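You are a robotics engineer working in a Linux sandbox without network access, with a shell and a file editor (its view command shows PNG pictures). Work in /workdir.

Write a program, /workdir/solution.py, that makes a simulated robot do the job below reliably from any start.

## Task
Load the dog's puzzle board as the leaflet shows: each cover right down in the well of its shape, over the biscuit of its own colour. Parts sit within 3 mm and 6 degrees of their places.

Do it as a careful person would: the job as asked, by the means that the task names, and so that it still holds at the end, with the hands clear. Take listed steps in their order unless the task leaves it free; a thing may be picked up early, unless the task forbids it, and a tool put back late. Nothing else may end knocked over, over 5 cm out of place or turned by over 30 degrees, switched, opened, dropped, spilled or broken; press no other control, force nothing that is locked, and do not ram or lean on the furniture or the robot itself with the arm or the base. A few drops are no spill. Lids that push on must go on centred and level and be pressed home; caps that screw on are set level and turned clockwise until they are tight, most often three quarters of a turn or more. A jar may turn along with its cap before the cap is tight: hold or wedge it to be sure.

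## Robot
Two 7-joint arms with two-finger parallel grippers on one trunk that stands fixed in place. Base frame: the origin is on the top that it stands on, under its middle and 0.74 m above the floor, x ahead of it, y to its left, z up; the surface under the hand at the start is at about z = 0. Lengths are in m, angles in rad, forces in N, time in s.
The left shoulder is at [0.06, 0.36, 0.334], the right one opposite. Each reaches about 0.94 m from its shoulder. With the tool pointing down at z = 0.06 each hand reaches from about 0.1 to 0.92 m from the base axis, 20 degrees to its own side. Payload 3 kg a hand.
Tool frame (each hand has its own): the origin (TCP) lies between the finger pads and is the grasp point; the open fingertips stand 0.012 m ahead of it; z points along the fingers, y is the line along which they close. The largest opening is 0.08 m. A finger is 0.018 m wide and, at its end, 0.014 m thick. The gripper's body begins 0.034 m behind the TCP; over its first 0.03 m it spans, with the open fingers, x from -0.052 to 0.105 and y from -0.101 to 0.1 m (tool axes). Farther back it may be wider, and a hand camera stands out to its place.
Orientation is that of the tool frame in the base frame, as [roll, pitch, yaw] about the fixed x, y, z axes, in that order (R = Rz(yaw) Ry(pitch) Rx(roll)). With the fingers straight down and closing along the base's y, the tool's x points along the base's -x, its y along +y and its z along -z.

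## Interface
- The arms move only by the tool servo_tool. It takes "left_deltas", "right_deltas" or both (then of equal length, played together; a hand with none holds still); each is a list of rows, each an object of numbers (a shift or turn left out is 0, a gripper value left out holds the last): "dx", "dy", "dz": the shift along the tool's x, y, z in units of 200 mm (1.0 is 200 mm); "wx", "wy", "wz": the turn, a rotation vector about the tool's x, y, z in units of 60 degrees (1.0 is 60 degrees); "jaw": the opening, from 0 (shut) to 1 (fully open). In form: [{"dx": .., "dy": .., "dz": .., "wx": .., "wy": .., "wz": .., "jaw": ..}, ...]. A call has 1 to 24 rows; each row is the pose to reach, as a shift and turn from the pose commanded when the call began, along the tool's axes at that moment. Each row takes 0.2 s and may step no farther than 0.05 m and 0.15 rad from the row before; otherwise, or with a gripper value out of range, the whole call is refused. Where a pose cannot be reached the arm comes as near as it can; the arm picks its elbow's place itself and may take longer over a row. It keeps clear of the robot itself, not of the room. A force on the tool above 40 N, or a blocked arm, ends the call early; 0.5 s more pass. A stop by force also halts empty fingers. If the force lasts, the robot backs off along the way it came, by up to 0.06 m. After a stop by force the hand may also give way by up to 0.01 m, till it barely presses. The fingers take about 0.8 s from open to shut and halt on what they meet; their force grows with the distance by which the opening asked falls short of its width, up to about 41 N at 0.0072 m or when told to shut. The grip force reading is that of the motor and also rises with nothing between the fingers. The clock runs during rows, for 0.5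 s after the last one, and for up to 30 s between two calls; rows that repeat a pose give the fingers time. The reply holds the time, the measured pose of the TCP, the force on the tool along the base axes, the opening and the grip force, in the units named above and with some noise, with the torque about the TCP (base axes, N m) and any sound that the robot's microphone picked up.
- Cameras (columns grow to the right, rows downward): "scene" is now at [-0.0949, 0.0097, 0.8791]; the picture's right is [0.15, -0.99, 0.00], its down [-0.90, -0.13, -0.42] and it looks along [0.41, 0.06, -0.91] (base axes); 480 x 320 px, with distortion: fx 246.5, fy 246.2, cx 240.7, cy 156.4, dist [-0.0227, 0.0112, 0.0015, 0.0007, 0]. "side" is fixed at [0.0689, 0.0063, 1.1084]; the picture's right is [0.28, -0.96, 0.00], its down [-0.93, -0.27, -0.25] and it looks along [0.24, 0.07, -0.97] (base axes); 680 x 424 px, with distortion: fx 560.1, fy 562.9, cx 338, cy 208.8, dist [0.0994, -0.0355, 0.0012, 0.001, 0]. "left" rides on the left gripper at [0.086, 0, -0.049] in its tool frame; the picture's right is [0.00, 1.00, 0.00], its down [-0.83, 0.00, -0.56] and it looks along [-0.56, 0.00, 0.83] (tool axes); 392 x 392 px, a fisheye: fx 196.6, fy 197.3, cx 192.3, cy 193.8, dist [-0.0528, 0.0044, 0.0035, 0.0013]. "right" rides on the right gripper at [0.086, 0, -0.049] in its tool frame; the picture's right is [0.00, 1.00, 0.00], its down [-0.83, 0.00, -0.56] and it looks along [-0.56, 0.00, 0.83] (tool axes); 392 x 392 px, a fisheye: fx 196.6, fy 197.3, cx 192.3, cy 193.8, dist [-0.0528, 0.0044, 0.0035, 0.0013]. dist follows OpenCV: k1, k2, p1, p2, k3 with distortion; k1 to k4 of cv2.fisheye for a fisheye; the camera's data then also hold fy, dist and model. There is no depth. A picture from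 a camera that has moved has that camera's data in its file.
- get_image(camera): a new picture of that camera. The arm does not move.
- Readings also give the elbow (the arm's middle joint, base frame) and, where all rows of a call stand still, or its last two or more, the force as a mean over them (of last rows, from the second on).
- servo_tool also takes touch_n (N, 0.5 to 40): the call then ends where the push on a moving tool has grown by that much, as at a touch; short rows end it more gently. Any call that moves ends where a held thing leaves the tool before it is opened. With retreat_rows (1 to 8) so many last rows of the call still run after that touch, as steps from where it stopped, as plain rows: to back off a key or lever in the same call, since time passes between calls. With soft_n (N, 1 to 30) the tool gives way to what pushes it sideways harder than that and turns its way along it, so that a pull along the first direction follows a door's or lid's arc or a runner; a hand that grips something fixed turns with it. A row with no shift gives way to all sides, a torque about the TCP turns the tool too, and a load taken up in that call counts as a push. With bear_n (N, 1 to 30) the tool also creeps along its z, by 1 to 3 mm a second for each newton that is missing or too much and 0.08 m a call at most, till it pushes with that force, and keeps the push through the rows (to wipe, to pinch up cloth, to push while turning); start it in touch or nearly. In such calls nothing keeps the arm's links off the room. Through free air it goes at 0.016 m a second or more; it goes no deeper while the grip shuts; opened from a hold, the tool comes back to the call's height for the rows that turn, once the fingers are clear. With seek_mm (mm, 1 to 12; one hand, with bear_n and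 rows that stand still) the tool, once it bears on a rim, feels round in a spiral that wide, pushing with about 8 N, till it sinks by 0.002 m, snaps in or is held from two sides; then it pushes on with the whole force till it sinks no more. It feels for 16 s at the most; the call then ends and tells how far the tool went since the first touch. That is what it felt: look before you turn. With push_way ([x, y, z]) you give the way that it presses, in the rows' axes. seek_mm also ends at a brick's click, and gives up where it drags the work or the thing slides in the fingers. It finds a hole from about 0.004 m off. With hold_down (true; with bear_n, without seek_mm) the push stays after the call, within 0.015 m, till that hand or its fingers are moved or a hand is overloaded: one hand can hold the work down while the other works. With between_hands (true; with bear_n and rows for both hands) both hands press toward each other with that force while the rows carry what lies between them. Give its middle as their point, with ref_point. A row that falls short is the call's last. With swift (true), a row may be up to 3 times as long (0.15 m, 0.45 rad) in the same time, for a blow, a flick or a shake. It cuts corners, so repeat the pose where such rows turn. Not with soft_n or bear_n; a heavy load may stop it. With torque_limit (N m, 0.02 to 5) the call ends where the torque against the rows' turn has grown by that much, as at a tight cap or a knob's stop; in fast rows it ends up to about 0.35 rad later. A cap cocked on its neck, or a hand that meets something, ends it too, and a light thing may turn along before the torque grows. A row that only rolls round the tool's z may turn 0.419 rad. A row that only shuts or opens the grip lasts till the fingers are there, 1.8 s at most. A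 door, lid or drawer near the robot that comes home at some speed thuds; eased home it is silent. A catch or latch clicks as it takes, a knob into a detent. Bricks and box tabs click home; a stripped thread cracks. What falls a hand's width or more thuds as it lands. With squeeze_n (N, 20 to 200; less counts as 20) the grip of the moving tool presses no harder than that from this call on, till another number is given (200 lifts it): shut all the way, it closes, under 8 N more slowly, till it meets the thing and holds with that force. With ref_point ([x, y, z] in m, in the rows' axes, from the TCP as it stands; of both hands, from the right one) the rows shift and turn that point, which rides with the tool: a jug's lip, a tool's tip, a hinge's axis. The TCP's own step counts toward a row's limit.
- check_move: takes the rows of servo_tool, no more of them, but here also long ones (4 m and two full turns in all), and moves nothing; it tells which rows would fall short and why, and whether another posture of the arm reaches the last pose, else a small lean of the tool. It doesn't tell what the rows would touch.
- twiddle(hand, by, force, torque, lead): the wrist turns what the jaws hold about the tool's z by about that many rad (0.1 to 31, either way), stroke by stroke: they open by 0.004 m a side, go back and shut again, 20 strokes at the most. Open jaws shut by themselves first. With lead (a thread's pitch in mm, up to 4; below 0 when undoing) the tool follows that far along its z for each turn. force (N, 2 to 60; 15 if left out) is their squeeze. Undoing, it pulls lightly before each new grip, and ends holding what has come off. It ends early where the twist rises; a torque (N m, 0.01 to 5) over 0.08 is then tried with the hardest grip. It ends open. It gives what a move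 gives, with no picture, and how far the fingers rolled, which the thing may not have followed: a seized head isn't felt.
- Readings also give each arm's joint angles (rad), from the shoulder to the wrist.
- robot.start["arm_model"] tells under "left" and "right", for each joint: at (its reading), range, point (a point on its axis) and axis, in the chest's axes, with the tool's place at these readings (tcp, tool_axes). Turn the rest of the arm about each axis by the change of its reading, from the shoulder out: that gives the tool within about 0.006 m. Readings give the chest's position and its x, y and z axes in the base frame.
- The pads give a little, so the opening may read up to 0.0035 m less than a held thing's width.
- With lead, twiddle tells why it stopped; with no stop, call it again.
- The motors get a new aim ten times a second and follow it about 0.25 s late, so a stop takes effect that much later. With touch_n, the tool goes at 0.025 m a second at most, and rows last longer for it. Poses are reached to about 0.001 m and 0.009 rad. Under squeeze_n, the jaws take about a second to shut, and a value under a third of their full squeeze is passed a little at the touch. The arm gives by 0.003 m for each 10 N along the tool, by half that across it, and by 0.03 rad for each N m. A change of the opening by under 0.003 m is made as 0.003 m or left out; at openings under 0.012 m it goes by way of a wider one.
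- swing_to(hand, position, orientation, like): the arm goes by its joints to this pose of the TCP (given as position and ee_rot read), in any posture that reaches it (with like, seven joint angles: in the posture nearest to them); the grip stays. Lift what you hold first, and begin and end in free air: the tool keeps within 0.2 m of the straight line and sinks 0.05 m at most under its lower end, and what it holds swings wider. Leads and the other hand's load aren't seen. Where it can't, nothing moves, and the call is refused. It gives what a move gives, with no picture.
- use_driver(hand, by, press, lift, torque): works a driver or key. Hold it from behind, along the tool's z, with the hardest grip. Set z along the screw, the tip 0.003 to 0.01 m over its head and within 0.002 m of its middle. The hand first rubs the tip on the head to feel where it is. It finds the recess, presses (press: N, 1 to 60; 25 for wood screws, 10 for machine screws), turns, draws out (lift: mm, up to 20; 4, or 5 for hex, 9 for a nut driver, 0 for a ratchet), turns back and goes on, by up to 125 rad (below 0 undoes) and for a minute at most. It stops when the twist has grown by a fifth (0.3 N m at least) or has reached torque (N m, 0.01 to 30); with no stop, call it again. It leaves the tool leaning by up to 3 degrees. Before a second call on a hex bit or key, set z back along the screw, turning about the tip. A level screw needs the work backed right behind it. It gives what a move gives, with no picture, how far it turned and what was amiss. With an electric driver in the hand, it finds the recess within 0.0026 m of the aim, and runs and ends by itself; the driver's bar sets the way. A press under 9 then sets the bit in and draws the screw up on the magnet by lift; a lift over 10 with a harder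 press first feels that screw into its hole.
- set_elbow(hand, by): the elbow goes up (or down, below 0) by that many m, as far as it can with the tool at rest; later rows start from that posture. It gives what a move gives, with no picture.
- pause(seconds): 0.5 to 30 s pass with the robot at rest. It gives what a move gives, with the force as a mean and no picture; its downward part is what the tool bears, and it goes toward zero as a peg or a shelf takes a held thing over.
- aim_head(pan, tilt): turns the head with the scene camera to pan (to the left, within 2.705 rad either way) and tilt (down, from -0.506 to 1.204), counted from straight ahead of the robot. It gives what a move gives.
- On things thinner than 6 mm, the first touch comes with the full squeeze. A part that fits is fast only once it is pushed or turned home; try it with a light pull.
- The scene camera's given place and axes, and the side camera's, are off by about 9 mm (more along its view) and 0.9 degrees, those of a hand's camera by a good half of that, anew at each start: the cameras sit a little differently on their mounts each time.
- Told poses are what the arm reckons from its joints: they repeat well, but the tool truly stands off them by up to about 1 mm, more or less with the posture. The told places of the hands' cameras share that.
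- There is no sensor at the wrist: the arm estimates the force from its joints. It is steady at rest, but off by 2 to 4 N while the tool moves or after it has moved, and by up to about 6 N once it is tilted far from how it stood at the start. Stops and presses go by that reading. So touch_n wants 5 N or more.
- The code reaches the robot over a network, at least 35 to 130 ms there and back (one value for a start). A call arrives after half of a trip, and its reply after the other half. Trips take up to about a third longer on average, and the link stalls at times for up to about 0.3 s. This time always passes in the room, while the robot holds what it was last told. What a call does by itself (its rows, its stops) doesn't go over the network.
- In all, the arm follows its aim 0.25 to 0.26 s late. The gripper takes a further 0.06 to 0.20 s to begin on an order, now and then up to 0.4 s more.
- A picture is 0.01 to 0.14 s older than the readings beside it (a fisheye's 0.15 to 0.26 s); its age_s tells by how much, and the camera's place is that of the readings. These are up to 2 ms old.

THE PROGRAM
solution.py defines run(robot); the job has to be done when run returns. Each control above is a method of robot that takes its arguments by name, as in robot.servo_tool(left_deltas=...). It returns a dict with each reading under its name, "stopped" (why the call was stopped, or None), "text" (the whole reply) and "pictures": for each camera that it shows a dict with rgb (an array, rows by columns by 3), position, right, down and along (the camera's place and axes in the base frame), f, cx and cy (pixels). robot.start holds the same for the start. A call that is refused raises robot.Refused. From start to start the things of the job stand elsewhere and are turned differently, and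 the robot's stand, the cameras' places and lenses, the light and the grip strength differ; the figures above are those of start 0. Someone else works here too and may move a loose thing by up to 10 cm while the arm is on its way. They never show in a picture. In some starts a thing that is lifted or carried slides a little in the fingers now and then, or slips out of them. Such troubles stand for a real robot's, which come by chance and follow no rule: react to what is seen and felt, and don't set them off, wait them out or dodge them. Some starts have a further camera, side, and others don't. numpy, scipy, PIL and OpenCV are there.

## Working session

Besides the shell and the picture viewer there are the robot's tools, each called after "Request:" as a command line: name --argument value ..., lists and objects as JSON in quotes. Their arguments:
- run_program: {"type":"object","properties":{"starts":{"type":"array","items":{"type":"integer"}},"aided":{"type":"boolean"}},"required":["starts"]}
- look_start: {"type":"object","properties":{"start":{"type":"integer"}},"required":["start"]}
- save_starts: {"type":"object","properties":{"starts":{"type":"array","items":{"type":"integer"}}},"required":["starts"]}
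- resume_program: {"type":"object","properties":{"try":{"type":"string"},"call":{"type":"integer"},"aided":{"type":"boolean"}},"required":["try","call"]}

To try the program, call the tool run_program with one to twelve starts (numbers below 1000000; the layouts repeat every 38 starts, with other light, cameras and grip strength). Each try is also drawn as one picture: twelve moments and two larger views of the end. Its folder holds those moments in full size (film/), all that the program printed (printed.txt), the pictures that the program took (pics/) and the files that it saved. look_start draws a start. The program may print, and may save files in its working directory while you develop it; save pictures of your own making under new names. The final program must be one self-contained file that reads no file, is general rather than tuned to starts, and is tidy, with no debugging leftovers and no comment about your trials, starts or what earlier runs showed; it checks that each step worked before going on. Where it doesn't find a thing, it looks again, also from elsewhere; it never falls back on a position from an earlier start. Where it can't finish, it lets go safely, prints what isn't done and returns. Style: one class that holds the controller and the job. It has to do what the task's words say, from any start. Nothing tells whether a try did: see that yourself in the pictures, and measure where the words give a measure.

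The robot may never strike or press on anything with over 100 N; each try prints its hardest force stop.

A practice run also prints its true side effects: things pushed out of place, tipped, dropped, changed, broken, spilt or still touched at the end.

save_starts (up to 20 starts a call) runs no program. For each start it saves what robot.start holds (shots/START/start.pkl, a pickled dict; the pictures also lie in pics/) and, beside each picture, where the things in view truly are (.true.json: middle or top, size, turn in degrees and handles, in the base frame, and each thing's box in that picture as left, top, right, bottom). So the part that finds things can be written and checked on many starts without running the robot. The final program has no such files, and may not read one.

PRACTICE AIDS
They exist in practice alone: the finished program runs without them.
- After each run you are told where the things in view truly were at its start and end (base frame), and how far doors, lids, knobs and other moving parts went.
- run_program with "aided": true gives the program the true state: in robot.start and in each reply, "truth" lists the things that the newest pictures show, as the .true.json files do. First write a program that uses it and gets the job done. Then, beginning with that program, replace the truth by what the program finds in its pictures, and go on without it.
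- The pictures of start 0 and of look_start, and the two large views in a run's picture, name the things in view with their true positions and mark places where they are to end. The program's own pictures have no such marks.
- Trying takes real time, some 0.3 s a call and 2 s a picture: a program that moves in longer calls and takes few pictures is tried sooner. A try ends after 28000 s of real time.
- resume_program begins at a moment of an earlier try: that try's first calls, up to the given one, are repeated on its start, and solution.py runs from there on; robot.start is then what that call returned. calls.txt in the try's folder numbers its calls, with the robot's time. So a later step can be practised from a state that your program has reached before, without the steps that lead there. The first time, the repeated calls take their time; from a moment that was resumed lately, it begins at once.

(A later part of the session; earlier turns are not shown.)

```bash
cd /workdir && cat src/a_geom.py src/b_arm.py
```

```text
"""Load the dog's puzzle board: five biscuits into their pockets, then five covers over them."""
from contextlib import suppress
from functools import cache, partial
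from itertools import islice, product
from types import SimpleNamespace

import cv2
import numpy as np
from scipy.ndimage import gaussian_filter, map_coordinates
from scipy.spatial import ConvexHull
from scipy.spatial.transform import Rotation

HANDS = ("left", "right")
UP = np.array([0.0, 0.0, 1.0])
DOWN = np.diag([-1.0, 1.0, -1.0])


# ---------------------------------------------------------------- geometry

def turn(axis, angle):
    """Rotation matrices about axis 0, 1 or 2, one for each angle."""
    angle = np.asarray(angle, float)
    a, b = (axis + 1) % 3, (axis + 2) % 3
    out = np.zeros(angle.shape + (3, 3))
    out[..., axis, axis] = 1
    out[..., a, a] = out[..., b, b] = np.cos(angle)
    out[..., b, a] = np.sin(angle)
    out[..., a, b] = -out[..., b, a]
    return out


def frame(position=(0, 0, 0), rotation=np.eye(3)):
    """Homogeneous transforms from positions and rotation matrices."""
    position = np.asarray(position, float)
    out = np.zeros(np.broadcast_shapes(position.shape[:-1], rotation.shape[:-2]) + (4, 4))
    out[..., :3, :3], out[..., :3, 3], out[..., 3, 3] = rotation, position, 1
    return out


def flat(x, y, yaw, z=0.0):
    """The frame of something that stands level."""
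    return frame((x, y, z), turn(2, yaw))


def nudge(steps):
    """The transforms of small shifts and rotation vectors."""
    return frame(steps[..., :3], Rotation.from_rotvec(steps[..., 3:]).as_matrix())


def raised(pose, by):
    return frame(UP * by) @ pose


def apply(pose, points):
    return points @ np.swapaxes(pose[..., :3, :3], -1, -2) + pose[..., None, :3, 3]


def heading(pose):
    return np.arctan2(pose[1, 0], pose[0, 0])


def tilt(pose):
    return np.arccos(np.clip(pose[2, 2], -1, 1))


def wrap(angle, period=2 * np.pi):
    return (angle + period / 2) % period - period / 2


def unit(vectors):
    return vectors / (np.linalg.norm(vectors, axis=-1, keepdims=True) + 1e-12)


# ---------------------------------------------------------------- the arms

# The right arm is described; the left one is its mirror image.
MIRROR = {"left": np.diag([1.0, -1.0, 1.0, 1.0]), "right": np.eye(4)}
SHOULDER = np.array([0.06, -0.36, 0.334])
UPPER_ARM, FOREARM = np.array([0.0825, 0, 0.316]), np.array([-0.0825, 0, 0.384])
WRIST, TOOL = np.array([-0.088, 0, 0]), np.array([0, 0, 0.207])
# Each joint: the axis it turns about, and the way from it to the next joint.
JOINTS = ((2, 0 * UP), (1, 0 * UP), (2, UPPER_ARM), (1, FOREARM), (2, 0 * UP), (1, WRIST), (2, TOOL))
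PARKED = np.array([0, -0.35, 0, 1.75, 0, np.pi - 1.4, 0])

# Balls that enclose the links: link, middle (from the link's far end) and radius, in mm.
LINK_BALLS = np.array([
    (0, 0, 0, -170, 62), (0, 0, -10, -110, 64), (0, 0, -40, -50, 64), (0, 0, -70, 0, 62),
    (1, 0, 70, 0, 62), (1, 0, 40, 50, 64), (1, 0, 10, 110, 64), (1, 0, 0, 165, 62),
    (2, -82, 0, -100, 62), (2, -45, 30, -50, 60), (2, 0, 55, 0, 58),
    (3, 82, -55, -384, 58), (3, 45, -30, -334, 60), (3, 0, 0, -284, 62),
    (4, 0, 0, -225, 60), (4, 0, 40, -175, 52), (4, 0, 75, -120, 42), (4, 0, 85, -65, 42), (4, 0, 75, 0, 56),
    (5, 88, 0, 0, 56), (5, 44, 0, 0, 54), (5, 0, 0, -38, 50), (5, 0, 0, 15, 50),
    (6, 0, 0, -140, 48), (6, -42, 42, -128, 32)])
LINK_RADII = LINK_BALLS[:, 4] / 1000
UPPER, LOWER = slice(0, 8), slice(17, None)
GRIPPER_BALLS = np.array(
    [(0, y, -50, 19) for y in range(-87, 88, 29)] + [(0, y, -82, 32) for y in range(-75, 76, 30)]
    + [(-42, y, z, 16) for y in (-9, 9) for z in (-55, -76)] + [(94, 0, -66, 19), (65, 0, -82, 20), (40, 0, -95, 20)])
FINGERTIPS, FINGER_HALF_WIDTH, FINGER_THICKNESS = 0.012, 0.009, 0.014
FINGER_BALLS = np.array([(x, y, z, r) for x in (-3, 3) for y, z, r in
                         ((7, 5, 7.5), (8, -4, 8.5), (11, -15, 11), (13, -27, 14))])


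def other_hand(hand):
    return HANDS[hand == "left"]


def arm_shape(hand, angles):
    """The tool's pose and the middles of the link balls at these joint angles."""
    rotation, position, balls = np.eye(3), SHOULDER, []
    for index, (axis, way) in enumerate(JOINTS):
        rotation = rotation @ turn(axis, angles[..., index])
        position = position + rotation @ way
        balls.append(apply(frame(position, rotation), LINK_BALLS[LINK_BALLS[:, 0] == index, 1:4] / 1000))
    mirror = MIRROR[hand]
    return mirror @ frame(position, rotation) @ mirror, np.concatenate(balls, -2) @ mirror[:3, :3]


def hand_balls(opening):
    """Middles and radii of the balls round the gripper and its fingers, in the tool frame."""
    finger = FINGER_BALLS + (0, 500 * opening, 0, 0)
    return np.vstack([GRIPPER_BALLS, finger, finger * (1, -1, 1, 1)]) / 1000


def postures(hand, pose, limits):
    """All joint angles that put the tool at this pose, over a fine sweep of the last joint."""
    pose = MIRROR[hand] @ pose @ MIRROR[hand]
    q7 = np.arange(*limits[6], 0.02)
    wrist = pose[:3, :3] @ turn(2, -q7)
    back = (SHOULDER - pose[:3, 3]) @ wrist + TOOL + WRIST
    upper, fore = np.linalg.norm(UPPER_ARM), np.linalg.norm(FOREARM)
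    found = []
    with np.errstate(invalid="ignore"):
        bend = np.arccos(((back ** 2).sum(1) - upper ** 2 - fore ** 2) / (2 * upper * fore))
        q4 = bend + np.arccos(UPPER_ARM @ FOREARM / (upper * fore))
        seen = -FOREARM - turn(1, -q4) @ UPPER_ARM
        spread = np.arccos(seen[:, 2] / np.hypot(back[:, 0], back[:, 2]))
        for flip, over in product((1, -1), repeat=2):
            q6 = np.arctan2(-back[:, 0], back[:, 2]) + flip * spread
            way = np.einsum("nij,nj->ni", turn(1, q6), back)
            q5 = np.arctan2(seen[:, 1], seen[:, 0]) - np.arctan2(way[:, 1], way[:, 0])
            rest = wrist @ turn(1, -q6) @ turn(2, -q5) @ turn(1, -q4)
            q1 = np.arctan2(over * rest[:, 1, 2], over * rest[:, 0, 2])
            q3 = np.arctan2(over * rest[:, 2, 1], -over * rest[:, 2, 0])
            found.append(np.c_[q1, over * np.arccos(rest[:, 2, 2]), q3, q4, wrap(q5), wrap(q6), q7])
        found = np.vstack(found)
        return found[((found > limits[:, 0]) & (found < limits[:, 1])).all(1)]


def strain(angles, limits):
    """How awkward postures are: twisted, or near the ends of the joints."""
    room = np.minimum(angles - limits[:, 0], limits[:, 1] - angles)
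    return angles ** 2 @ (0.1, 0.05, 0.5, 0, 0.5, 0, 0.03) + 6 * (np.maximum(0.3 - room, 0) ** 2).sum(-1)


def block(pose, half_x, half_y, rounding, top, x=0.0, y=0.0, slope=0.0):
    """An obstacle: a prism on a rounded rectangle, set at x, y in the frame of pose; its y faces may slope in."""
    return (*(pose @ (x, y, 0, 1))[:2], heading(pose), half_x, half_y, rounding, top, slope)


# What the hands keep away from: the bench, the foot of each arm, the mast that bears the head, a parked arm.
BENCH = block(frame(), 9, 9, 0, 0)
BODY = [block(frame(), 0.03, 0, 0.104, 0.25, 0.03, y) for y in (0.36, -0.36)] + [
    block(frame(), 0, 0, 0.055, 0.06), block(frame(), 0.09, 0.026, 0, 0.108, -0.018),
    block(frame(), 0.055, 0, 0.04, 1.0, -0.06)]
PARKED_LINKS = {hand: arm_shape(hand, PARKED)[1] for hand in HANDS}


def gaps(middles, radii, blocks):
    """The distance from a set of balls to each block."""
    x, y, yaw, half_x, half_y, rounding, top, slope = np.array(blocks).T
    dx, dy, z = middles[..., 0, None] - x, middles[..., 1, None] - y, middles[..., 2, None]
    along = abs(dx * np.cos(yaw) + dy * np.sin(yaw)) - half_x
    across = (abs(dy * np.cos(yaw) - dx * np.sin(yaw)) - half_y + slope * np.minimum(z, top)) / np.hypot(1, slope)
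    beside = np.sqrt(np.maximum(along, 0) ** 2 + np.maximum(across, 0) ** 2) - rounding
    return (np.sqrt(np.maximum(beside, 0) ** 2 + np.maximum(z - top, 0) ** 2) - np.reshape(radii, (-1, 1))).min(-2)


def ball_gaps(middles, radii, others, other_radii):
    """The distance from a set of balls to each of some others."""
    apart = np.linalg.norm(middles[..., :, None, :] - others[..., None, :, :], axis=-1)
    return (apart - radii[:, None] - other_radii).min(-2)


def hand_gaps(tools, balls, blocks):
    """What is left between a hand, at these poses, and each thing that stands still."""
    middles, radii = apply(tools, balls[:, :3]), balls[:, 3]
    padded = radii + np.where(radii > 0.015, 0.005, 0.002)
    return np.concatenate([gaps(middles, padded, blocks), gaps(middles, radii, BODY + [BENCH])], -1)


def hand_room(tools, balls, blocks):
    return hand_gaps(tools, balls, blocks).min(-1)


def arm_gaps(hand, angles, balls, blocks):
    """What is left between a whole arm, in these postures, and each thing and each piece of the robot."""
    tools, links = arm_shape(hand, angles)
    gripper, free = balls[:len(GRIPPER_BALLS)], (links[..., UPPER.stop:, :], LINK_RADII[UPPER.stop:])
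    lower = np.concatenate([links[..., LOWER, :], apply(tools, gripper[:, :3])], -2)
    return np.concatenate([
        hand_gaps(tools, balls, blocks), gaps(*free, blocks + [BENCH]) - 0.015, gaps(*free, BODY),
        ball_gaps(lower, np.r_[LINK_RADII[LOWER], gripper[:, 3]], links[..., UPPER, :], LINK_RADII[UPPER]) - 0.045,
        ball_gaps(*free, PARKED_LINKS[other_hand(hand)], LINK_RADII) - 0.045], -1)


def winding_route(start, goal, aims, reach):
    """Grow a tree of clear swings from either end, toward the aims, until the two meet; None if they don't."""
    trees = [[start]], [[goal]]

    def grow(tree, aim):
        branch = min(tree, key=lambda way: np.linalg.norm(way[-1] - aim))
        tree.append(branch + [reach(branch[-1], aim)])
        return tree[-1][-1]

    for count, aim in enumerate(aims):
        tip = grow(trees[count % 2], aim)
        if np.array_equal(grow(trees[1 - count % 2], tip), tip):
            return shortened(trees[0][-1] + trees[1][-1][-2::-1], reach)
    return None


def shortened(way, reach):
    """The stops of a way after its first, without those that can be passed by."""
    stops = []
    while len(way) > 1:
        ahead = [index for index in range(2, len(way)) if np.array_equal(reach(way[0], way[index]), way[index])]
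        way = way[max(ahead, default=1):]
        stops.append(way[0])
    return stops
```

```bash
cd /workdir && cat src/c_things.py src/d1_camera.py
```

```text
# ---------------------------------------------------------------- the things

BOARD_HALF, BOARD_TOP = (0.16, 0.11), 0.026
WELL_FLOOR, POCKET_FLOOR = 0.016, 0.008
COVER_WALL, COVER_TOP, KNOB_TOP, KNOB_RADIUS = 0.004, 0.0334, 0.055, 0.011
# A cover from the foot up: the body's inset at each height, then the radii of the neck and the knob.
COVER_BODY = (0.0011, 0), (0, 0.003), (0, 0.028), (0.004, COVER_TOP)
COVER_NECK = (0.0075, COVER_TOP), (0.0075, 0.0422)
COVER_KNOB = (0.0108, 0.0422), (0.0108, 0.054), (0.0098, KNOB_TOP)
BISCUIT_HALF, BISCUIT_TOP = (0.018, 0.009), 0.015
# A biscuit as it looks, with its edges rounded off: a quarter of its outline, and the heights of its faces.
BISCUIT_END = (0.0071, 0.0054), (0.0101, 0.0087), (0.016, 0.0087), (0.0174, 0.0073)
BISCUIT_FACES = 0.0014, 0.0149
ROUND = 36
# In the leaflet's order: the well's place on the board, its sides, its inner radius and its cover's.
WELLS = {"black": (0.102, 0.05, 6, 0.0277, 0.02685), "red": (0.0, 0.05, 4, 0.0269, 0.026),
         "green": (-0.102, 0.05, ROUND, 0.0288, 0.0282), "white": (0.06, -0.052, 5, 0.0279, 0.0267),
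         "yellow": (-0.06, -0.062, 3, 0.0259, 0.025)}
CARTON_HALF, CARTON_TOP = (0.165, 0.1), 0.09
LEAFLET_HALF, LEAFLET_TOP, LEAFLET_LEAN = 0.21, 0.265, 0.53
SPOTS = np.array(list(product(np.arange(0.01, 0.7, 0.02), np.arange(-0.7, 0.71, 0.02), [0.0])))


def polygon(sides, inner, z=0.0, x=0.0, y=0.0):
    """The corners of a regular polygon with one side facing -y, counter-clockwise."""
    angles = (np.arange(sides) + 0.5) * 2 * np.pi / sides - np.pi / 2
    outer = inner / np.cos(np.pi / sides)
    return np.c_[x + outer * np.cos(angles), y + outer * np.sin(angles), np.full(sides, z)]


def rectangle(half_x, half_y, z=0.0):
    return np.array([(half_x, -half_y, z), (half_x, half_y, z), (-half_x, half_y, z), (-half_x, -half_y, z)])


def along_edges(corners, spacing, inset=0.0):
    """Evenly spaced points on a closed line, and its direction at each."""
    ways = np.roll(corners, -1, 0) - corners
    lengths = np.linalg.norm(ways, axis=1)
    ends = np.cumsum(lengths)
    count = max(4, int(ends[-1] / spacing))
    places = (np.arange(count) + 0.5) * ends[-1] / count
    edge = np.searchsorted(ends, places)
    left = ends[edge] - places
    points = corners[edge] + ways[edge] * (1 - left / lengths[edge])[:, None]
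    keep = (np.minimum(left, lengths[edge] - left) >= inset) | (lengths[edge] < 4 * inset)
    return points[keep], unit(ways[edge])[keep]


def edge_points(corners):
    """The planes of a convex solid, and rows of: a point on an edge, its direction, the two faces' normals."""
    hull, rows = ConvexHull(corners), []
    normals = hull.equations[:, :3]
    for face, k in np.ndindex(hull.neighbors.shape):
        other = hull.neighbors[face, k]
        if other > face and normals[face] @ normals[other] < 0.9999:
            start, end = corners[np.delete(hull.simplices[face], k)]
            count = max(1, int(np.linalg.norm(end - start) / 0.0012))
            rows += [(start + (end - start) * (step + 0.5) / count, unit(end - start), normals[face], normals[other])
                     for step in range(count)]
    return np.unique(hull.equations.round(6), axis=0), np.array(rows)


def new_thing(name, colour, solids, **more):
    """Something to be found by its colour and shape; the shape is given as convex solids."""
    corners = np.vstack(solids)
    return SimpleNamespace(name=name, colour=colour, solids=solids, shape=[edge_points(solid) for solid in solids],
                           corners=corners, middle=corners.mean(0) * UP, pose=None,
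                           size=np.linalg.norm(np.ptp(corners, axis=0)) / 2, **more)


def new_part(colour, kind):
    """A biscuit or cover.

    It has its seat on the board, the height above which its plain colour shows, the turns in which it can lie
    tipped over, and the shifts and turns by which it is likely to slide in the fingers.
    """
    x, y, sides, _, inner = WELLS[colour]
    if kind == "cover":
        foot, floor, plain = polygon(sides, inner), WELL_FLOOR, COVER_BODY[2][1]
        solids = [np.vstack([polygon(sides, inner - inset, z) for inset, z in COVER_BODY])]
        solids += [np.vstack([polygon(20, radius, z) for radius, z in rings]) for rings in (COVER_NECK, COVER_KNOB)]
        solids.append(np.vstack([polygon(sides, inner - COVER_WALL, z) for z in (-0.0004, 0.0004)]))
        on_knob = np.arctan2(COVER_KNOB[1][1] - plain, COVER_KNOB[1][0] - inner)
        tipped = [turn(0, np.pi / 2), turn(0, on_knob)]
        slide = 0.002, 0.0003, 0.003, 0.008, 0.04, 0.08
    else:
        foot, floor, plain, sides = rectangle(*BISCUIT_HALF), POCKET_FLOOR, BISCUIT_TOP, 2
        end = np.array([(along, side * across, 0) for along, across in BISCUIT_END for side in (1, -1)])
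        solids = [np.vstack([plan + UP * z for z in BISCUIT_FACES]) for plan in (rectangle(*BISCUIT_END[0]), end, -end)]
        tipped = [turn(0, np.pi / 2)]
        slide = 0.0005, 0.0003, 0.0012, 0.008, 0.015, 0.01
    return new_thing(f"{colour} {kind}", colour, solids, cover=kind == "cover", sides=sides, foot=foot, plain=plain,
                     tipped=tipped, slide=np.array(slide), seat=flat(x, y, 0, floor), blur=np.inf, failures=[],
                     doubt=0, last=None, unseen=np.ones(len(SPOTS), bool))


def new_room():
    """The leaflet that leans behind the board, and the cartons to its left and right."""
    sheet = np.array([(x, LEAFLET_LEAN * z + y, z) for x, y, z in
                      product((-LEAFLET_HALF, LEAFLET_HALF), (0, 0.003), (0, LEAFLET_TOP))])
    carton = np.vstack([rectangle(*CARTON_HALF, z) for z in (0, CARTON_TOP)])
    return [new_thing("leaflet", "white", [sheet], plain=0), new_thing("toys", "green", [carton], plain=0),
            new_thing("leads", "white", [carton], plain=0)]


def nearest_turn(part, pose, like):
    """Of the poses in which the part looks the same, the one that is turned most like another."""
    off = heading(np.linalg.inv(pose) @ like)
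    return pose @ flat(0, 0, off if part.sides == ROUND else off - wrap(off, 2 * np.pi / part.sides))


def middle_of(thing, pose):
    return apply(pose, thing.middle[None])[0]


def resting(part, rotation):
    """A part turned in this way and set on the level, with its middle over the origin."""
    return frame((*-(rotation @ part.middle)[:2], -(part.corners @ rotation[2]).min() * (rotation[2, 2] < 1)), rotation)


def levelled(part, pose):
    """The pose in which a nearly upright part comes to stand: on the bench, in its well or on the board."""
    lowest = apply(pose, part.foot)[:, 2].min()
    level = min((0, part.seat[2, 3], BOARD_TOP), key=lambda height: abs(height - lowest))
    return flat(*pose[:2, 3], heading(pose), level)


def plainest(part, pose):
    """A measured pose, made plain: a biscuit is the same upside down, and what is all but level stands level."""
    if not part.cover and pose[2, 2] < 0:
        pose = pose @ frame(2 * part.middle, DOWN)
    if tilt(pose) > 0.1:
        return pose
    level = levelled(part, pose)
    return level if abs(level[2, 3] - pose[2, 3]) < 0.004 else flat(*pose[:2, 3], heading(pose), pose[2, 3])


def part_blocks(part, pose):
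    corners = apply(pose, part.corners)
    top = corners[:, 2].max()
    if tilt(pose) > 0.3:
        middle = middle_of(part, pose)
        return [block(frame(middle), 0, 0, np.linalg.norm((corners - middle)[:, :2], axis=1).max(), top)]
    if not part.cover:
        return [block(pose, *BISCUIT_HALF, 0, top)]
    outer = np.linalg.norm(part.foot[0])
    return [block(pose, 0, 0, outer, top - KNOB_TOP + COVER_TOP), block(pose, 0, 0, KNOB_RADIUS, top)]


def room_blocks(leaflet, toys, leads):
    """The leaning leaflet, both cartons, and the walls that stand behind and beside the cartons."""
    return [block(leaflet, LEAFLET_HALF, 0.2, 0, LEAFLET_TOP, y=0.194, slope=LEAFLET_LEAN),
            block(toys, *CARTON_HALF, 0, CARTON_TOP), block(leads, *CARTON_HALF, 0, CARTON_TOP),
            block(frame(), 0.5, 2, 0, 2, x=toys[0, 3] + 0.64), block(frame(), 2, 0.5, 0, 2, y=toys[1, 3] + 0.735)]


def new_grip(cost, pose, width, fits=False, give=0.05):
    """A way to hold a part.

    It has the tool's pose in the part's frame, the width held, whether the fingers fit into a well with it,
    and the share by which the width may turn out otherwise.
    """
    return SimpleNamespace(cost=cost, pose=pose, width=width, fits=fits, give=give)


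@cache
def plain_grips(cover):
    """Ways to hold a part that stands upright, the plainest first."""
    found = []

    def add(cost, yaw, lean, shift, z, width, fits):
        pose = flat(0, 0, np.radians(yaw)) @ frame((shift, 0, z), turn(1, lean) @ DOWN)
        found.append(new_grip(cost, pose, width, fits))

    if cover:
        for yaw, lean in product(range(0, 360, 20), np.radians([0, 15, -15, 30, -30, 42])):
            add(3 * abs(lean), yaw, lean, 0.002 * np.sin(lean), 0.05, 2 * KNOB_RADIUS, True)
    else:
        for yaw in (0, 180):
            add(0, yaw, 0, 0, 0.021, 2 * BISCUIT_HALF[1], True)
        slants = list(product((0, 15, -15, 30, -34, 40, 50), (0, 0.005, -0.005, 0.01, -0.01)))
        slants += [(lean, np.sign(lean) * shift) for lean in (-34, 50) for shift in (0.013, 0.0155, 0.02)]
        for yaw, skew, (lean, shift) in product(range(0, 360, 90), (0, 12, -12, 24, -24), slants):
            by_ends, lean = yaw % 180 > 0, np.radians(lean)
            z = 0.003 + 0.012 * np.cos(lean) + 0.009 * abs(np.sin(lean))
            cost = 1 + 0.3 * by_ends + abs(skew) / 25 + 1.5 * abs(lean) + (220 if by_ends else 100) * abs(shift)
            if not by_ends or abs(shift) < 0.016:
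                add(cost, yaw + skew, lean, shift, z, 2 * BISCUIT_HALF[not by_ends], False)
    return sorted(found, key=lambda grip: grip.cost)


def tipped_grips(part, pose):
    """Ways to hold a part that lies tipped over: by its knob, across its body, or from its top to its foot."""
    upper, found = np.arctan2(pose[2, 1], pose[2, 0]), []
    if part.sides < ROUND:
        upper -= wrap(upper + np.pi / 2, np.pi / part.sides)

    def add(cost, roll, middle, back, width, leans=np.radians(np.arange(40, 140, 10)), spin=0.0):
        for lean, side in product(leans, (spin, spin + np.pi)):
            tool = flat(0, 0, upper + roll) @ frame(middle, turn(1, lean)) @ flat(0, 0, side) @ frame(UP * back, DOWN)
            balls = np.c_[apply(tool, GRIPPER_BALLS[:, :3] / 1000), np.ones(len(GRIPPER_BALLS))]
            if all(((balls @ planes.T).max(1) > GRIPPER_BALLS[:, 3] / 1000 - 0.002).all() for planes, _ in part.shape):
                found.append(new_grip(cost + lean + 3 * abs(roll), tool, width))

    for roll in np.radians([0, 18, -18, 30, -30]):
        body = (part.solids[0] if part.cover else part.corners) @ turn(2, upper + roll)
        height, width = body[:, 2].max(), np.ptp(body[:, 1])
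        add(1.5, roll, (0.7 * body[:, 0].max(), 0, height / 2), 0, height, [np.pi / 2], np.pi / 2)
        one, other = (body[side * body[:, 1] > (side * body[:, 1]).max() - 0.0003].mean(0) for side in (1, -1))
        if part.cover:
            add(0, roll, UP * 0.048, 0.006, 2 * KNOB_RADIUS)
        if width < 0.066 and abs(one[0] - other[0]) < 0.003:
            for cost, back in ((0.7, 0.002), (0.7, 0.006)) if part.cover else ((0, 0.012), (0.7, 0.006)):
                add(cost, roll, (one + other) / 2, back, width)
    return sorted(found, key=lambda grip: grip.cost)


def top_grips(part, pose):
    """Ways to pick a part by whatever is uppermost, from straight above: the deepest and narrowest first."""
    points, found = apply(pose, np.vstack([rows[:, 0] for _, rows in part.shape])), []
    top, rotations = points[:, 2].max(), turn(2, np.radians(np.arange(0, 360, 10))) @ DOWN
    for depth in (0.018, 0.026, 0.034) if part.cover else (0.005, 0.007, 0.01, 0.014):
        slabs = points[points[:, 2] > top - depth] @ rotations
        widths = np.ptp(slabs[..., 1], axis=1)
        for rotation, slab, width in zip(rotations, slabs, widths):
            x, y, _ = rotation @ (slab.min(0) + slab.max(0)) / 2
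            if width < 0.062 and (width <= widths[abs(rotations[:, 0] @ rotation[0]) > 0.9] + 0.001).all():
                tool = np.linalg.inv(pose) @ frame((x, y, top - depth + FINGERTIPS), rotation)
                found.append(new_grip(1 + 40 * width - 100 * depth / (1 + part.cover), tool, width, True, 0.4))
    return sorted(found, key=lambda grip: grip.cost)


# ---------------------------------------------------------------- cameras

# How far each camera is likely to sit off its told pose: shift and turn.
MOUNT_SPREAD = {"scene": (0.007, 0.011), "left": (0.004, 0.006), "right": (0.004, 0.006)}


def distort(lens, points):
    """Pixels of points that are given in the camera's frame."""
    fisheye, fx, fy, cx, cy, *k = lens
    x, y, z = np.moveaxis(points, -1, 0)
    if fisheye:
        radius = np.hypot(x, y) + 1e-12
        angle = np.arctan2(radius, z)
        scale = angle * np.polyval(k[::-1] + [1], angle ** 2) / radius
        u, v = x * scale, y * scale
    else:
        x, y = np.clip([x, y] / np.maximum(z, 1e-6), -3, 3)
        square = x * x + y * y
        scale = np.polyval([k[4], k[1], k[0], 1], square) + 2 * k[2] * y + 2 * k[3] * x
        u, v = x * scale + k[3] * square, y * scale + k[2] * square
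    return np.stack([fx * u + cx, fy * v + cy], -1)


@cache
def pixel_rays(lens, height, width):
    """The direction in which each pixel looks, in the camera's frame."""
    fisheye, fx, fy, cx, cy = lens[:5]
    pixels = np.dstack(np.meshgrid(np.arange(width), np.arange(height))).astype(float)
    plain = (pixels - (cx, cy)) / (fx, fy)
    for _ in range(10):
        angle = np.linalg.norm(plain, axis=-1, keepdims=True) * fisheye
        rays = np.dstack([plain * np.sinc(angle / np.pi), np.cos(angle)])
        plain = plain + (pixels - distort(lens, rays)) / (fx, fy)
    return unit(rays).astype(np.float32)


def new_view(camera, picture):
    """A picture with its lens and the told pose of its camera."""
    axes = Rotation.from_matrix(np.array([picture["right"], picture["down"], picture["along"]]).T).as_matrix()
    lens = (picture.get("model") == "fisheye", picture["f"], picture.get("fy", picture["f"]), picture["cx"],
            picture["cy"], *picture.get("dist", np.zeros(5)))
    rgb = np.asarray(picture["rgb"], np.float32)
    smooth = gaussian_filter(rgb, (0.6, 0.6, 0))
    dy, dx = np.gradient(np.log(smooth + 20), axis=(0, 1))
    contrast = np.stack([dx * dx, dx * dy, dy * dy], -1).sum(2)
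    return SimpleNamespace(camera=camera, lens=lens, told=frame(picture["position"], axes), rgb=rgb, smooth=smooth,
                           rays=pixel_rays(lens, *rgb.shape[:2]), contrast=contrast)


def project(view, points, eye=None):
    eye = view.pose if eye is None else eye
    return distort(view.lens, (points - eye[:3, 3]) @ eye[:3, :3])


def sample(image, pixels, outside=0.0):
    """The values of an image between its pixels."""
    if image.ndim == 3:
        return np.stack([sample(layer, pixels, outside) for layer in np.moveaxis(image, -1, 0)], -1)
    return map_coordinates(image, [pixels[..., 1], pixels[..., 0]], order=1, cval=outside)


def on_level(origin, ways, height):
    """Where rays from a point meet a level plane; far away for those that don't."""
    with np.errstate(divide="ignore"):
        length = (height - origin[..., 2]) / ways[..., 2]
    return origin + ways * np.where(length > 0, np.minimum(length, 9), 9)[..., None]


def box(pose, low, high):
    """A solid that hides what lies behind it: its pose and its two corners."""
    return pose, np.array(low, np.float32), np.array(high, np.float32)


def depth_of(view, boxes, balls=np.zeros((0, 4))):
    """How far each pixel sees before it meets one of these solids."""
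    depth = np.where(view.rays[..., 2] > (0.46 if view.lens[0] else 0), np.float32(9), 0)
    for pose, low, high in boxes:
        eye = (np.linalg.inv(pose) @ view.pose).astype(np.float32)
        ways = np.tensordot(eye[:3, :3], view.rays, (1, 2)) + 1e-9
        one, other = ((corner - eye[:3, 3])[:, None, None] / ways for corner in (low, high))
        near, far = np.minimum(one, other).max(0), np.maximum(one, other).min(0)
        depth = np.where((near < far) & (near > 0), np.minimum(depth, near), depth)
    for middle, radius in zip(apply(np.linalg.inv(view.pose), balls[:, :3]).astype(np.float32), balls[:, 3]):
        distance = np.linalg.norm(middle)
        if distance > radius + 0.005 and middle[2] > -radius:
            covered = view.rays @ middle > np.sqrt(distance ** 2 - radius ** 2)
            depth[covered] = np.minimum(depth[covered], distance - radius / 2)
    return depth


def body_boxes():
    """What hides the bench of the mast and of the arms' feet."""
    boxes = [box(frame(), (-0.11, -0.03, 0), (0.075, 0.03, 0.11)), box(frame(), (-0.3, -0.035, 0), (0, 0.035, 0.25)),
             box(frame(), (-0.057, -0.057, 0), (0.057, 0.057, 0.06))]
    for foot in frame([(0, SHOULDER[1], 0), (0, -SHOULDER[1], 0)]):
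        boxes += [box(foot, (-0.1, -0.066, 0), (0.126, 0.066, 0.16)),
                  box(foot, (-0.11, -0.105, 0), (0.09, 0.105, 0.09))]
    return boxes


def gripper_boxes(tool, opening):
    """What a hand's own camera sees of the gripper and its fingers."""
    boxes, pad = [box(tool, (-0.06, -0.11, -0.1), (0.033, 0.11, -0.033))], opening / 2
    for side in (tool, tool @ flat(0, 0, np.pi)):
        boxes += [box(side, (-0.01, pad - 0.001, -0.014), (0.01, pad + 0.016, 0.013)),
                  box(side, (-0.013, pad - 0.001, -0.04), (0.013, pad + 0.031, -0.008))]
    return boxes


def room_boxes(leaflet, toys, leads):
    leaning = leaflet @ frame(rotation=turn(0, -np.arctan(LEAFLET_LEAN)))
    corner = np.add(CARTON_HALF, 0.006)
    return [box(leaning, (-LEAFLET_HALF - 0.006, -0.012, -0.1), (LEAFLET_HALF + 0.006, 0.15, 0.305))] + [
        box(carton, (*-corner, 0), (*corner, CARTON_TOP + 0.006)) for carton in (toys, leads)]


# ---------------------------------------------------------------- fitting edges

def profiles(view, points, ways, reach):
    """Lines of pixels across the edges that run through these points; they run out to the right of each edge."""
    pixels = project(view, points)
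    along = unit(project(view, points + 1e-4 * ways) - pixels)
    across = along[:, ::-1] * (-1, 1)
    steps = np.arange(-reach - 2, reach + 2.01, 0.5)
    lines = pixels[:, None] + steps[:, None] * across[:, None]
    colours = sum(sample(view.smooth, lines + side * along[:, None]) for side in (-0.8, 0, 0.8)) / 3
    return SimpleNamespace(pixels=pixels, across=across, steps=steps, lines=lines, colours=colours)


def strongest(cut, rise, favour, least):
    """On each line the pixel where the rise peaks, counted by favour, and whether it is strong enough."""
    peaks = np.zeros(rise.shape, bool)
    peaks[:, 4:-4] = (rise[:, 4:-4] >= rise[:, 3:-5]) & (rise[:, 4:-4] > rise[:, 5:-3])
    merit = peaks * favour * (1 - 0.5 * (cut.steps / cut.steps[-1]) ** 2)
    best, line = np.maximum(merit.argmax(1), 1), np.arange(len(rise))
    before, top, after = (rise[line, best + side] for side in (-1, 0, 1))
    offset = cut.steps[best] + 0.25 * np.clip((before - after) / (before - 2 * top + after - 1e-9), -1, 1)
    return cut.pixels + offset[:, None] * cut.across, merit[line, best] > least


def misses(view, marks, pose, eye=None):
    """By how many pixels the marked points of a thing at this pose miss the edges found for them."""
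    return ((project(view, apply(pose, marks.points), eye) - marks.found) * marks.across).sum(1)


def solve(errors, spread, changes, width, rounds):
    """The changes, within their likely spread, that make most errors small; errors beyond width count little."""
    for _ in range(rounds):
        now = errors(changes)
        slopes = np.array([errors(changes + 0.01 * step) - now for step in np.diag(spread)]) / 0.01
        weighted = slopes * 0.3 / (width ** 2 + now ** 2)
        normal = weighted @ slopes.T + np.eye(len(spread))
        changes = changes - spread * np.linalg.solve(normal, weighted @ now + changes / spread)
    return changes


def align(views, markers, place, spread, reaches, changes=np.zeros(6)):
    """Lay a thing's edges on those of pictures. place gives its pose from small changes; markers find the edges."""
    def errors(tried):
        return np.hstack([misses(view, one, place(tried)) for view, one in zip(views, marks)])

    for reach in reaches:
        marks = [marker(place(changes), reach) for marker in markers]
        changes = solve(errors, np.array(spread), changes, max(0.35, reach / 4), 3)
    hits = np.count_nonzero(abs(errors(changes)) < 1)
    return SimpleNamespace(view=views[0], marks=marks[0], pose=place(changes), hits=hits,
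                           share=hits / max(sum(one.sought for one in marks), 1))


# ---------------------------------------------------------------- seeing the board

RIMS = [polygon(sides, inner, BOARD_TOP, x, y) for x, y, sides, inner, _ in WELLS.values()]


def on_board_top(points):
    """Which points, in the board's frame, are over its top face and not over a well."""
    solid = (abs(points[..., :2]) < BOARD_HALF).all(-1)
    for x, y, sides, inner, _ in WELLS.values():
        facing = turn(2, np.arange(sides) * 2 * np.pi / sides)[:, :2, 1]
        solid &= ((x, y) - points[..., :2]).dot(facing.T).max(-1) > inner
    return solid


def find_board(view):
    """Where the board's outline and wells best match the picture as it would look from straight above."""
    pitch, half = 0.003, 68
    grid = np.stack(np.meshgrid(np.arange(-0.1, 0.9, pitch), np.arange(-0.6, 0.6, pitch), BOARD_TOP), -1)[:, :, 0]
    pixels = project(view, grid)
    light = gaussian_filter(np.log(sample(view.smooth.mean(-1), pixels) + 8), 0.7)
    slope = np.dstack(np.gradient(light))
    slope *= ((sample(view.depth, pixels) > 8) / (np.linalg.norm(slope, axis=-1) + 0.04))[..., None]
    patch = np.stack(np.meshgrid(*[np.arange(-half, half + 1) * pitch] * 2, 0), -1)[:, :, 0]
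    weight = np.where((abs(patch[..., :2]) < np.subtract(BOARD_HALF, 0.012)).all(-1), 1, 0.4)
    model = np.dstack([gaussian_filter(on_board_top(patch) * 1.0, 0.8), weight])
    found = []
    for yaw in np.radians(np.arange(0, 360, 3)):
        turned = sample(model, (patch @ turn(2, yaw))[..., :2] / pitch + half)
        template = turned[..., 1:] * np.dstack(np.gradient(turned[..., 0]))
        scores = cv2.matchTemplate(slope.astype(np.float32), template.astype(np.float32), cv2.TM_CCORR)
        _, score, _, (column, row) = cv2.minMaxLoc(scores / np.linalg.norm(template, axis=-1).sum())
        found.append((score, *grid[row + half, column + half, :2], yaw))
    score, *place = max(found)
    return flat(*place) if score > 0.2 else None


def board_marks(view, depth, board, reach):
    """Points on the edges of the board's top face, where the picture has them, and the way across each edge."""
    spacing = max(0.003, 2.5 * np.linalg.norm(view.pose[:3, 3] - board[:3, 3]) / view.lens[1])
    edges = [along_edges(rim[::-1], spacing, 0.003) for rim in RIMS]
    edges.append(along_edges(rectangle(*BOARD_HALF, BOARD_TOP), 2.5 * spacing, 0.008))
    points, ways = (np.vstack(pieces) for pieces in zip(*edges))
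    cut = profiles(view, apply(board, points), ways @ board[:3, :3].T, reach)
    distance = np.linalg.norm(apply(board, points) - view.pose[:3, 3], axis=1)
    open_to_view = sample(depth, cut.lines).min(1) > distance
    light = cut.colours.mean(-1)
    fall = -np.gradient(light, axis=1)
    found, strong = strongest(cut, fall, fall / (light.mean(1, keepdims=True) + 8), 0.015)
    keep, on_rim = strong & open_to_view, np.arange(len(points)) < len(points) - len(edges[-1][0])
    return SimpleNamespace(points=points[keep], found=found[keep], across=cut.across[keep],
                           sought=np.count_nonzero(keep | open_to_view & on_rim))


def fit_board(view, depth, guess, reach, play):
    """Fit the board's edges from a guess; it may rise and tilt by some play, to make up for the camera's errors."""
    spread = (0.01, 0.01, play, 2 * play, 2 * play, 0.04)
    reaches = [one for one in (12, 8, 5, 3, 2, 2) if one <= reach]
    return align([view], [partial(board_marks, view, depth)], lambda changes: guess @ nudge(changes), spread, reaches)


def board_in(view, guess, reach):
    """A list of at most one good fit of the board, which allows for a camera whose errors aren't known yet."""
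    fits = [] if guess is None else [fit_board(view, view.depth, guess, reach, 0.008)]
    return [fit for fit in fits if fit.share > 0.6]


def fit_mounts(fits, board):
    """The board's pose, and how each camera sits off its told pose, from fits of the board in several views."""
    def unpack(changes):
        return board @ flat(*changes[:3]), dict(zip(MOUNT_SPREAD, map(nudge, changes[3:].reshape(-1, 6))))

    def errors(changes):
        pose, mounts = unpack(changes)
        return np.hstack([misses(fit.view, fit.marks, pose, fit.view.told @ mounts[fit.view.camera]) for fit in fits])

    spread = np.r_[0.03, 0.03, 0.05, np.repeat(list(MOUNT_SPREAD.values()), 3)]
    changes = np.zeros(len(spread))
    for width in (5, 1.5, 0.4):
        changes = solve(errors, spread, changes, width, 4)
    return unpack(changes)
```

```bash
cd /workdir && cat src/d2_parts.py
```

```text
# ---------------------------------------------------------------- seeing the parts

# For each colour, how it is told from wood: weights of red over green, green over blue, brightness and 1.
COLOUR_WEIGHTS = {"black": (-20.9, -17.9, -3.2, -11.0), "red": (14.8, -18.5, -1.0, -7.4),
                  "green": (-33.7, 5.9, -3.1, -9.8), "white": (-20.0, -12.9, -0.4, -6.2),
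                  "yellow": (-6.7, 28.0, -1.5, -6.7)}
GREYS = {"black", "white"}


def colour_maps(view):
    """How likely each pixel is of each colour, judged against the wood round it."""
    rgb, weights = gaussian_filter(view.rgb, (0.8, 0.8, 0)), np.array(list(COLOUR_WEIGHTS.values()), np.float32)
    red, green, blue = np.moveaxis(np.log((rgb + 10) / (300 - rgb)), -1, 0)
    traits = np.dstack([red - green, green - blue, green])
    traits -= np.median(traits[view.bench if view.bench.sum() > 500 else view.depth > 0], 0)
    wood = view.bench & (traits @ weights[:, :3].T + weights[:, 3] < 0).all(-1)
    around = cv2.GaussianBlur(np.dstack([traits * wood[..., None], wood]), (0, 0), 14)
    traits -= around[..., :3] / (around[..., 3:] + 0.02)
    odds = np.exp(np.minimum(traits @ weights[:, :3].T + weights[:, 3], 60))
    maps = dict(zip(COLOUR_WEIGHTS, np.moveaxis(odds / (1 + odds.sum(-1, keepdims=True)), -1, 0)))
    grey, light = maps["black"] + maps["white"], 0.5 + 0.5 * np.tanh(3 * (traits[..., 2] + 0.1))
    return dict(maps, black=grey * (1 - 0.7 * light), white=grey * (0.3 + 0.7 * light))


def ahead(view, pose):
    """Whether the camera faces this place."""
    return unit(pose[:3, 3] - view.pose[:3, 3]) @ view.pose[:3, 2] > 0.45


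def blur(view, pose):
    """The length of bench that one pixel covers at this place."""
    way = view.pose[:3, 3] - pose[..., :3, 3]
    return (way ** 2).sum(-1) / (np.maximum(way[..., 2], 0.01) * view.lens[1])


def outlines(view, thing, pose, floor=0.0):
    """The pixels round each solid of a thing, with all that lies under the floor raised to it."""
    return [project(view, np.maximum(apply(pose, solid), (-9, -9, floor))) for solid in thing.solids]


def paint(image, polygons, value):
    for pixels in polygons:
        cv2.fillConvexPoly(image, cv2.convexHull(np.round(pixels * 16).astype(np.int32)), value, shift=4)
    return image


def silhouette(view, thing, pose, floor):
    """A mask of the pixels that a thing covers, from a floor up."""
    return paint(np.zeros(view.depth.shape, np.uint8), outlines(view, thing, pose, floor), 1)


def plain_level(thing, pose):
    """The height above which a thing shows its own colour; upright walls mirror the wood."""
    return pose[2, 3] + thing.plain if tilt(pose) < 0.1 else 0.0


def match(view, thing, pose, yaws, evidence, floor=0.0):
    """Shift and turn a thing on its level until its outline best covers the evidence (1 for, -1 against, 0 hidden)."""
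    half, wide = 36, 72
    for turns in (yaws, (0, -0.08, 0.08), (0,)):
        middle = middle_of(thing, pose)[None]
        centre = project(view, middle)[0]
        scale = 26 / np.linalg.norm(np.vstack(outlines(view, thing, pose)) - centre, axis=1).max()
        patch = cv2.warpAffine(evidence, np.c_[np.eye(2) * scale, wide - scale * centre], (2 * wide + 1,) * 2)
        found = []
        for yaw in turns:
            turned = flat(*middle[0, :2], yaw) @ flat(*-middle[0, :2], 0) @ pose
            template = np.zeros((2 * half + 1,) * 2, np.float32)
            for level, weight in ((floor, 0.35), (plain_level(thing, pose), 1)):
                shapes = outlines(view, thing, turned, max(level, floor))
                paint(template, [(pixels - centre) * scale + half for pixels in shapes], weight)
            _, score, _, corner = cv2.minMaxLoc(cv2.matchTemplate(patch, template, cv2.TM_CCORR))
            found.append((score, corner, turned, template))
        _, (column, row), pose, template = max(found, key=lambda one: one[0])
        slope = (project(view, middle + 0.001 * np.eye(3)[:2]) - centre).T / 0.001
        shift = np.linalg.lstsq(slope, np.array([column + half - wide, row + half - wide]) / scale, rcond=None)[0]
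        pose = flat(*shift, 0) @ pose
    window = patch[row:row + 2 * half + 1, column:column + 2 * half + 1]
    coloured, ring = np.maximum(window, 0), cv2.dilate(template, np.ones((15, 15))) * (template == 0) > 0
    overlap = (template * coloured).sum() / ((template * abs(window)).sum() + coloured[ring].sum() + 1)
    return SimpleNamespace(pose=pose, overlap=overlap, shown=(window[ring] != 0).mean())


def votes(view, part, pose, evidence):
    """The evidence within the outline of a part's upper faces."""
    return evidence[silhouette(view, part, pose, plain_level(part, pose)) > 0]


def seen_edges(thing, eye):
    """The points on a thing's outline and creases that show from a place in its frame, and their directions."""
    found = []
    for index, (_, rows) in enumerate(thing.shape):
        points, _, one, other = np.moveaxis(rows, 1, 0)
        facing = [((eye - points) * normals).sum(1) > 0 for normals in (one, other)]
        rows = rows[(facing[0] != facing[1]) | (facing[0] & ((one * other).sum(1) < 0.85))]
        for planes, _ in thing.shape[:index] + thing.shape[index + 1:]:
            rate = (eye - rows[:, 0]) @ planes[:, :3].T + 1e-12
            crossing = (0.0003 - rows[:, 0] @ planes[:, :3].T - planes[:, 3]) / rate
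            rows = rows[np.where(rate < 0, crossing, 0).max(1).clip(0) > np.where(rate > 0, crossing, 1).min(1)]
        found.append(rows)
    return np.moveaxis(np.vstack(found), 1, 0)[:2]


def behind_board(view, board, points):
    """Which points the board hides."""
    eye, points = (np.linalg.inv(board) @ view.pose)[:3, 3], apply(np.linalg.inv(board), points)
    return (points[:, 2] < BOARD_TOP) & on_board_top(on_level(points, eye - points, BOARD_TOP))


def open_edges(view, thing, board, depth, pose):
    """Those of a thing's edge points that nothing hides, and their directions in the room."""
    points, ways = seen_edges(thing, (np.linalg.inv(pose) @ view.pose)[:3, 3])
    world = apply(pose, points)
    free = sample(depth, project(view, world)) > np.linalg.norm(world - view.pose[:3, 3], axis=1)
    free &= ~behind_board(view, board, world - UP * 0.0005)
    return points[free], ways[free] @ pose[:3, :3].T


def thing_marks(view, edges, pose, reach):
    """Points on a thing's edges, where the picture has them, and the way across each edge."""
    points, ways = edges(pose)
    cut = profiles(view, apply(pose, points), ways, reach)
    change = np.linalg.norm(np.gradient(cut.colours, axis=1), axis=-1)
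    found, keep = strongest(cut, change, np.sqrt(change / (cut.colours.mean((1, 2))[:, None] + 15)), 0.15)
    return SimpleNamespace(points=points[keep], found=found[keep], across=cut.across[keep], sought=len(points))


def rummage(view, edges, place, spread):
    """Of many likely changes to a thing's pose, the one that lays its edges on the strongest edges of the picture."""
    chance, best = np.random.default_rng(0), np.zeros((1, 6))
    for scale in (1, 0.5, 0.25):
        pose = place(best[0])
        points, ways = edges(pose)
        points, ways = (rows[::1 + len(rows) // 120] for rows in (points, ways))
        x, y = profiles(view, apply(pose, points), ways, 0).across.T
        tried = np.vstack([best, chance.choice(best, 500) + chance.normal(0, scale * spread, (500, 6))])
        pixels = project(view, apply(place(tried), points))
        contrast = (sample(view.contrast, pixels) * np.c_[x * x, 2 * x * y, y * y]).sum(-1)
        strength = np.sqrt(np.sqrt(np.maximum(contrast, 0))).sum(1)
        best = tried[np.argsort(-strength * (1 - 0.008 * ((tried / spread) ** 2).sum(1)))[:12]]
    return best[0]


def shifted(about, pose, changes):
    """A pose after small shifts and turns, which are given in another frame."""
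    return about @ nudge(changes) @ np.linalg.inv(about) @ pose


def fit_thing(view, thing, board, depth, pose, spread, about=None):
    """Fit a thing's edges from a guess; it may shift and turn by this spread, about its middle or in another frame."""
    place = partial(shifted, frame(middle_of(thing, pose)) if about is None else about, pose)
    edges, spread = partial(open_edges, view, thing, board, cv2.erode(depth, np.ones((5, 5)))), np.maximum(spread, 1e-5)
    start = rummage(view, edges, place, spread)
    return align([view], [partial(thing_marks, view, edges)], place, spread, (2, 1.5), start)


def apparent_size(view, part, point):
    """How many pixels from its middle a part reaches, when it is at this point."""
    return part.size * view.lens[1] / np.linalg.norm(point - view.pose[:3, 3])


def meeting_point(views, evidences, part, near):
    """The place, not far from a point, at which all pictures show the most of a part's colour."""
    around, total = np.arange(-0.08, 0.08, 0.003), 0
    grid = np.array(list(product(near[0] + around, near[1] + around, np.arange(0.008, 0.06, 0.003))))
    for view, evidence in zip(views, evidences):
        coloured = gaussian_filter(np.maximum(evidence, 0), 0.5 * apparent_size(view, part, near))
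        total = total + np.sqrt(sample(coloured, project(view, grid)))
    return grid[total.argmax()]


def coverage(view, evidence, part, middle, poses):
    """How well the outline of a part covers the evidence round a point, for each of many poses."""
    centre, scale = project(view, middle[None])[0], 18 / apparent_size(view, part, middle)
    patch = cv2.warpAffine(np.maximum(evidence, 0.4 * evidence), np.c_[np.eye(2) * scale, 32 - scale * centre], (64, 64))
    shapes = zip(*[(pixels - centre) * scale + 32 for pixels in outlines(view, part, poses)])
    return np.array([(paint(np.zeros_like(patch), polygons, 1) * patch).sum() for polygons in shapes])


def tumbled(views, evidences, part, near):
    """Poses near a point, turned any way at all, in which a part covers the evidence of all pictures."""
    def ranked(poses):
        return poses[np.argsort(-sum(coverage(*seen, part, middle, poses) for seen in zip(views, evidences)))]

    chance, middle = np.random.default_rng(0), meeting_point(views, evidences, part, near)
    poses = frame(chance.normal(middle, 0.003, (3000, 3)), Rotation.random(3000, chance).as_matrix())
    for pose in ranked(poses @ frame(-0.45 * UP * part.corners[:, 2].max()))[:20]:
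        for size in (1, 1, 0.7, 0.5, 0.3, 0.2):
            changes = np.vstack([np.zeros(6), chance.normal(0, size * np.repeat((0.003, 0.2), 3), (40, 6))])
            pose = ranked(shifted(frame(middle), pose, changes))[0]
        yield pose


def fit_from_all(views, part, board, pose):
    """Fit a part's edges in several pictures at once; it may shift and turn every way."""
    markers = [partial(thing_marks, view, partial(open_edges, view, part, board, view.depth)) for view in views]
    place = partial(shifted, frame(middle_of(part, pose)), pose)
    return align(views, markers, place, np.repeat((0.003, 0.15), 3), (6, 4, 3, 2, 1.5))


def shows_colour(views, evidences, part, pose):
    """Whether a fair share of a part at this pose is of its colour."""
    return (np.hstack([votes(view, part, pose, evidence) for view, evidence in zip(views, evidences)]) > 0).mean() > 0.35
```

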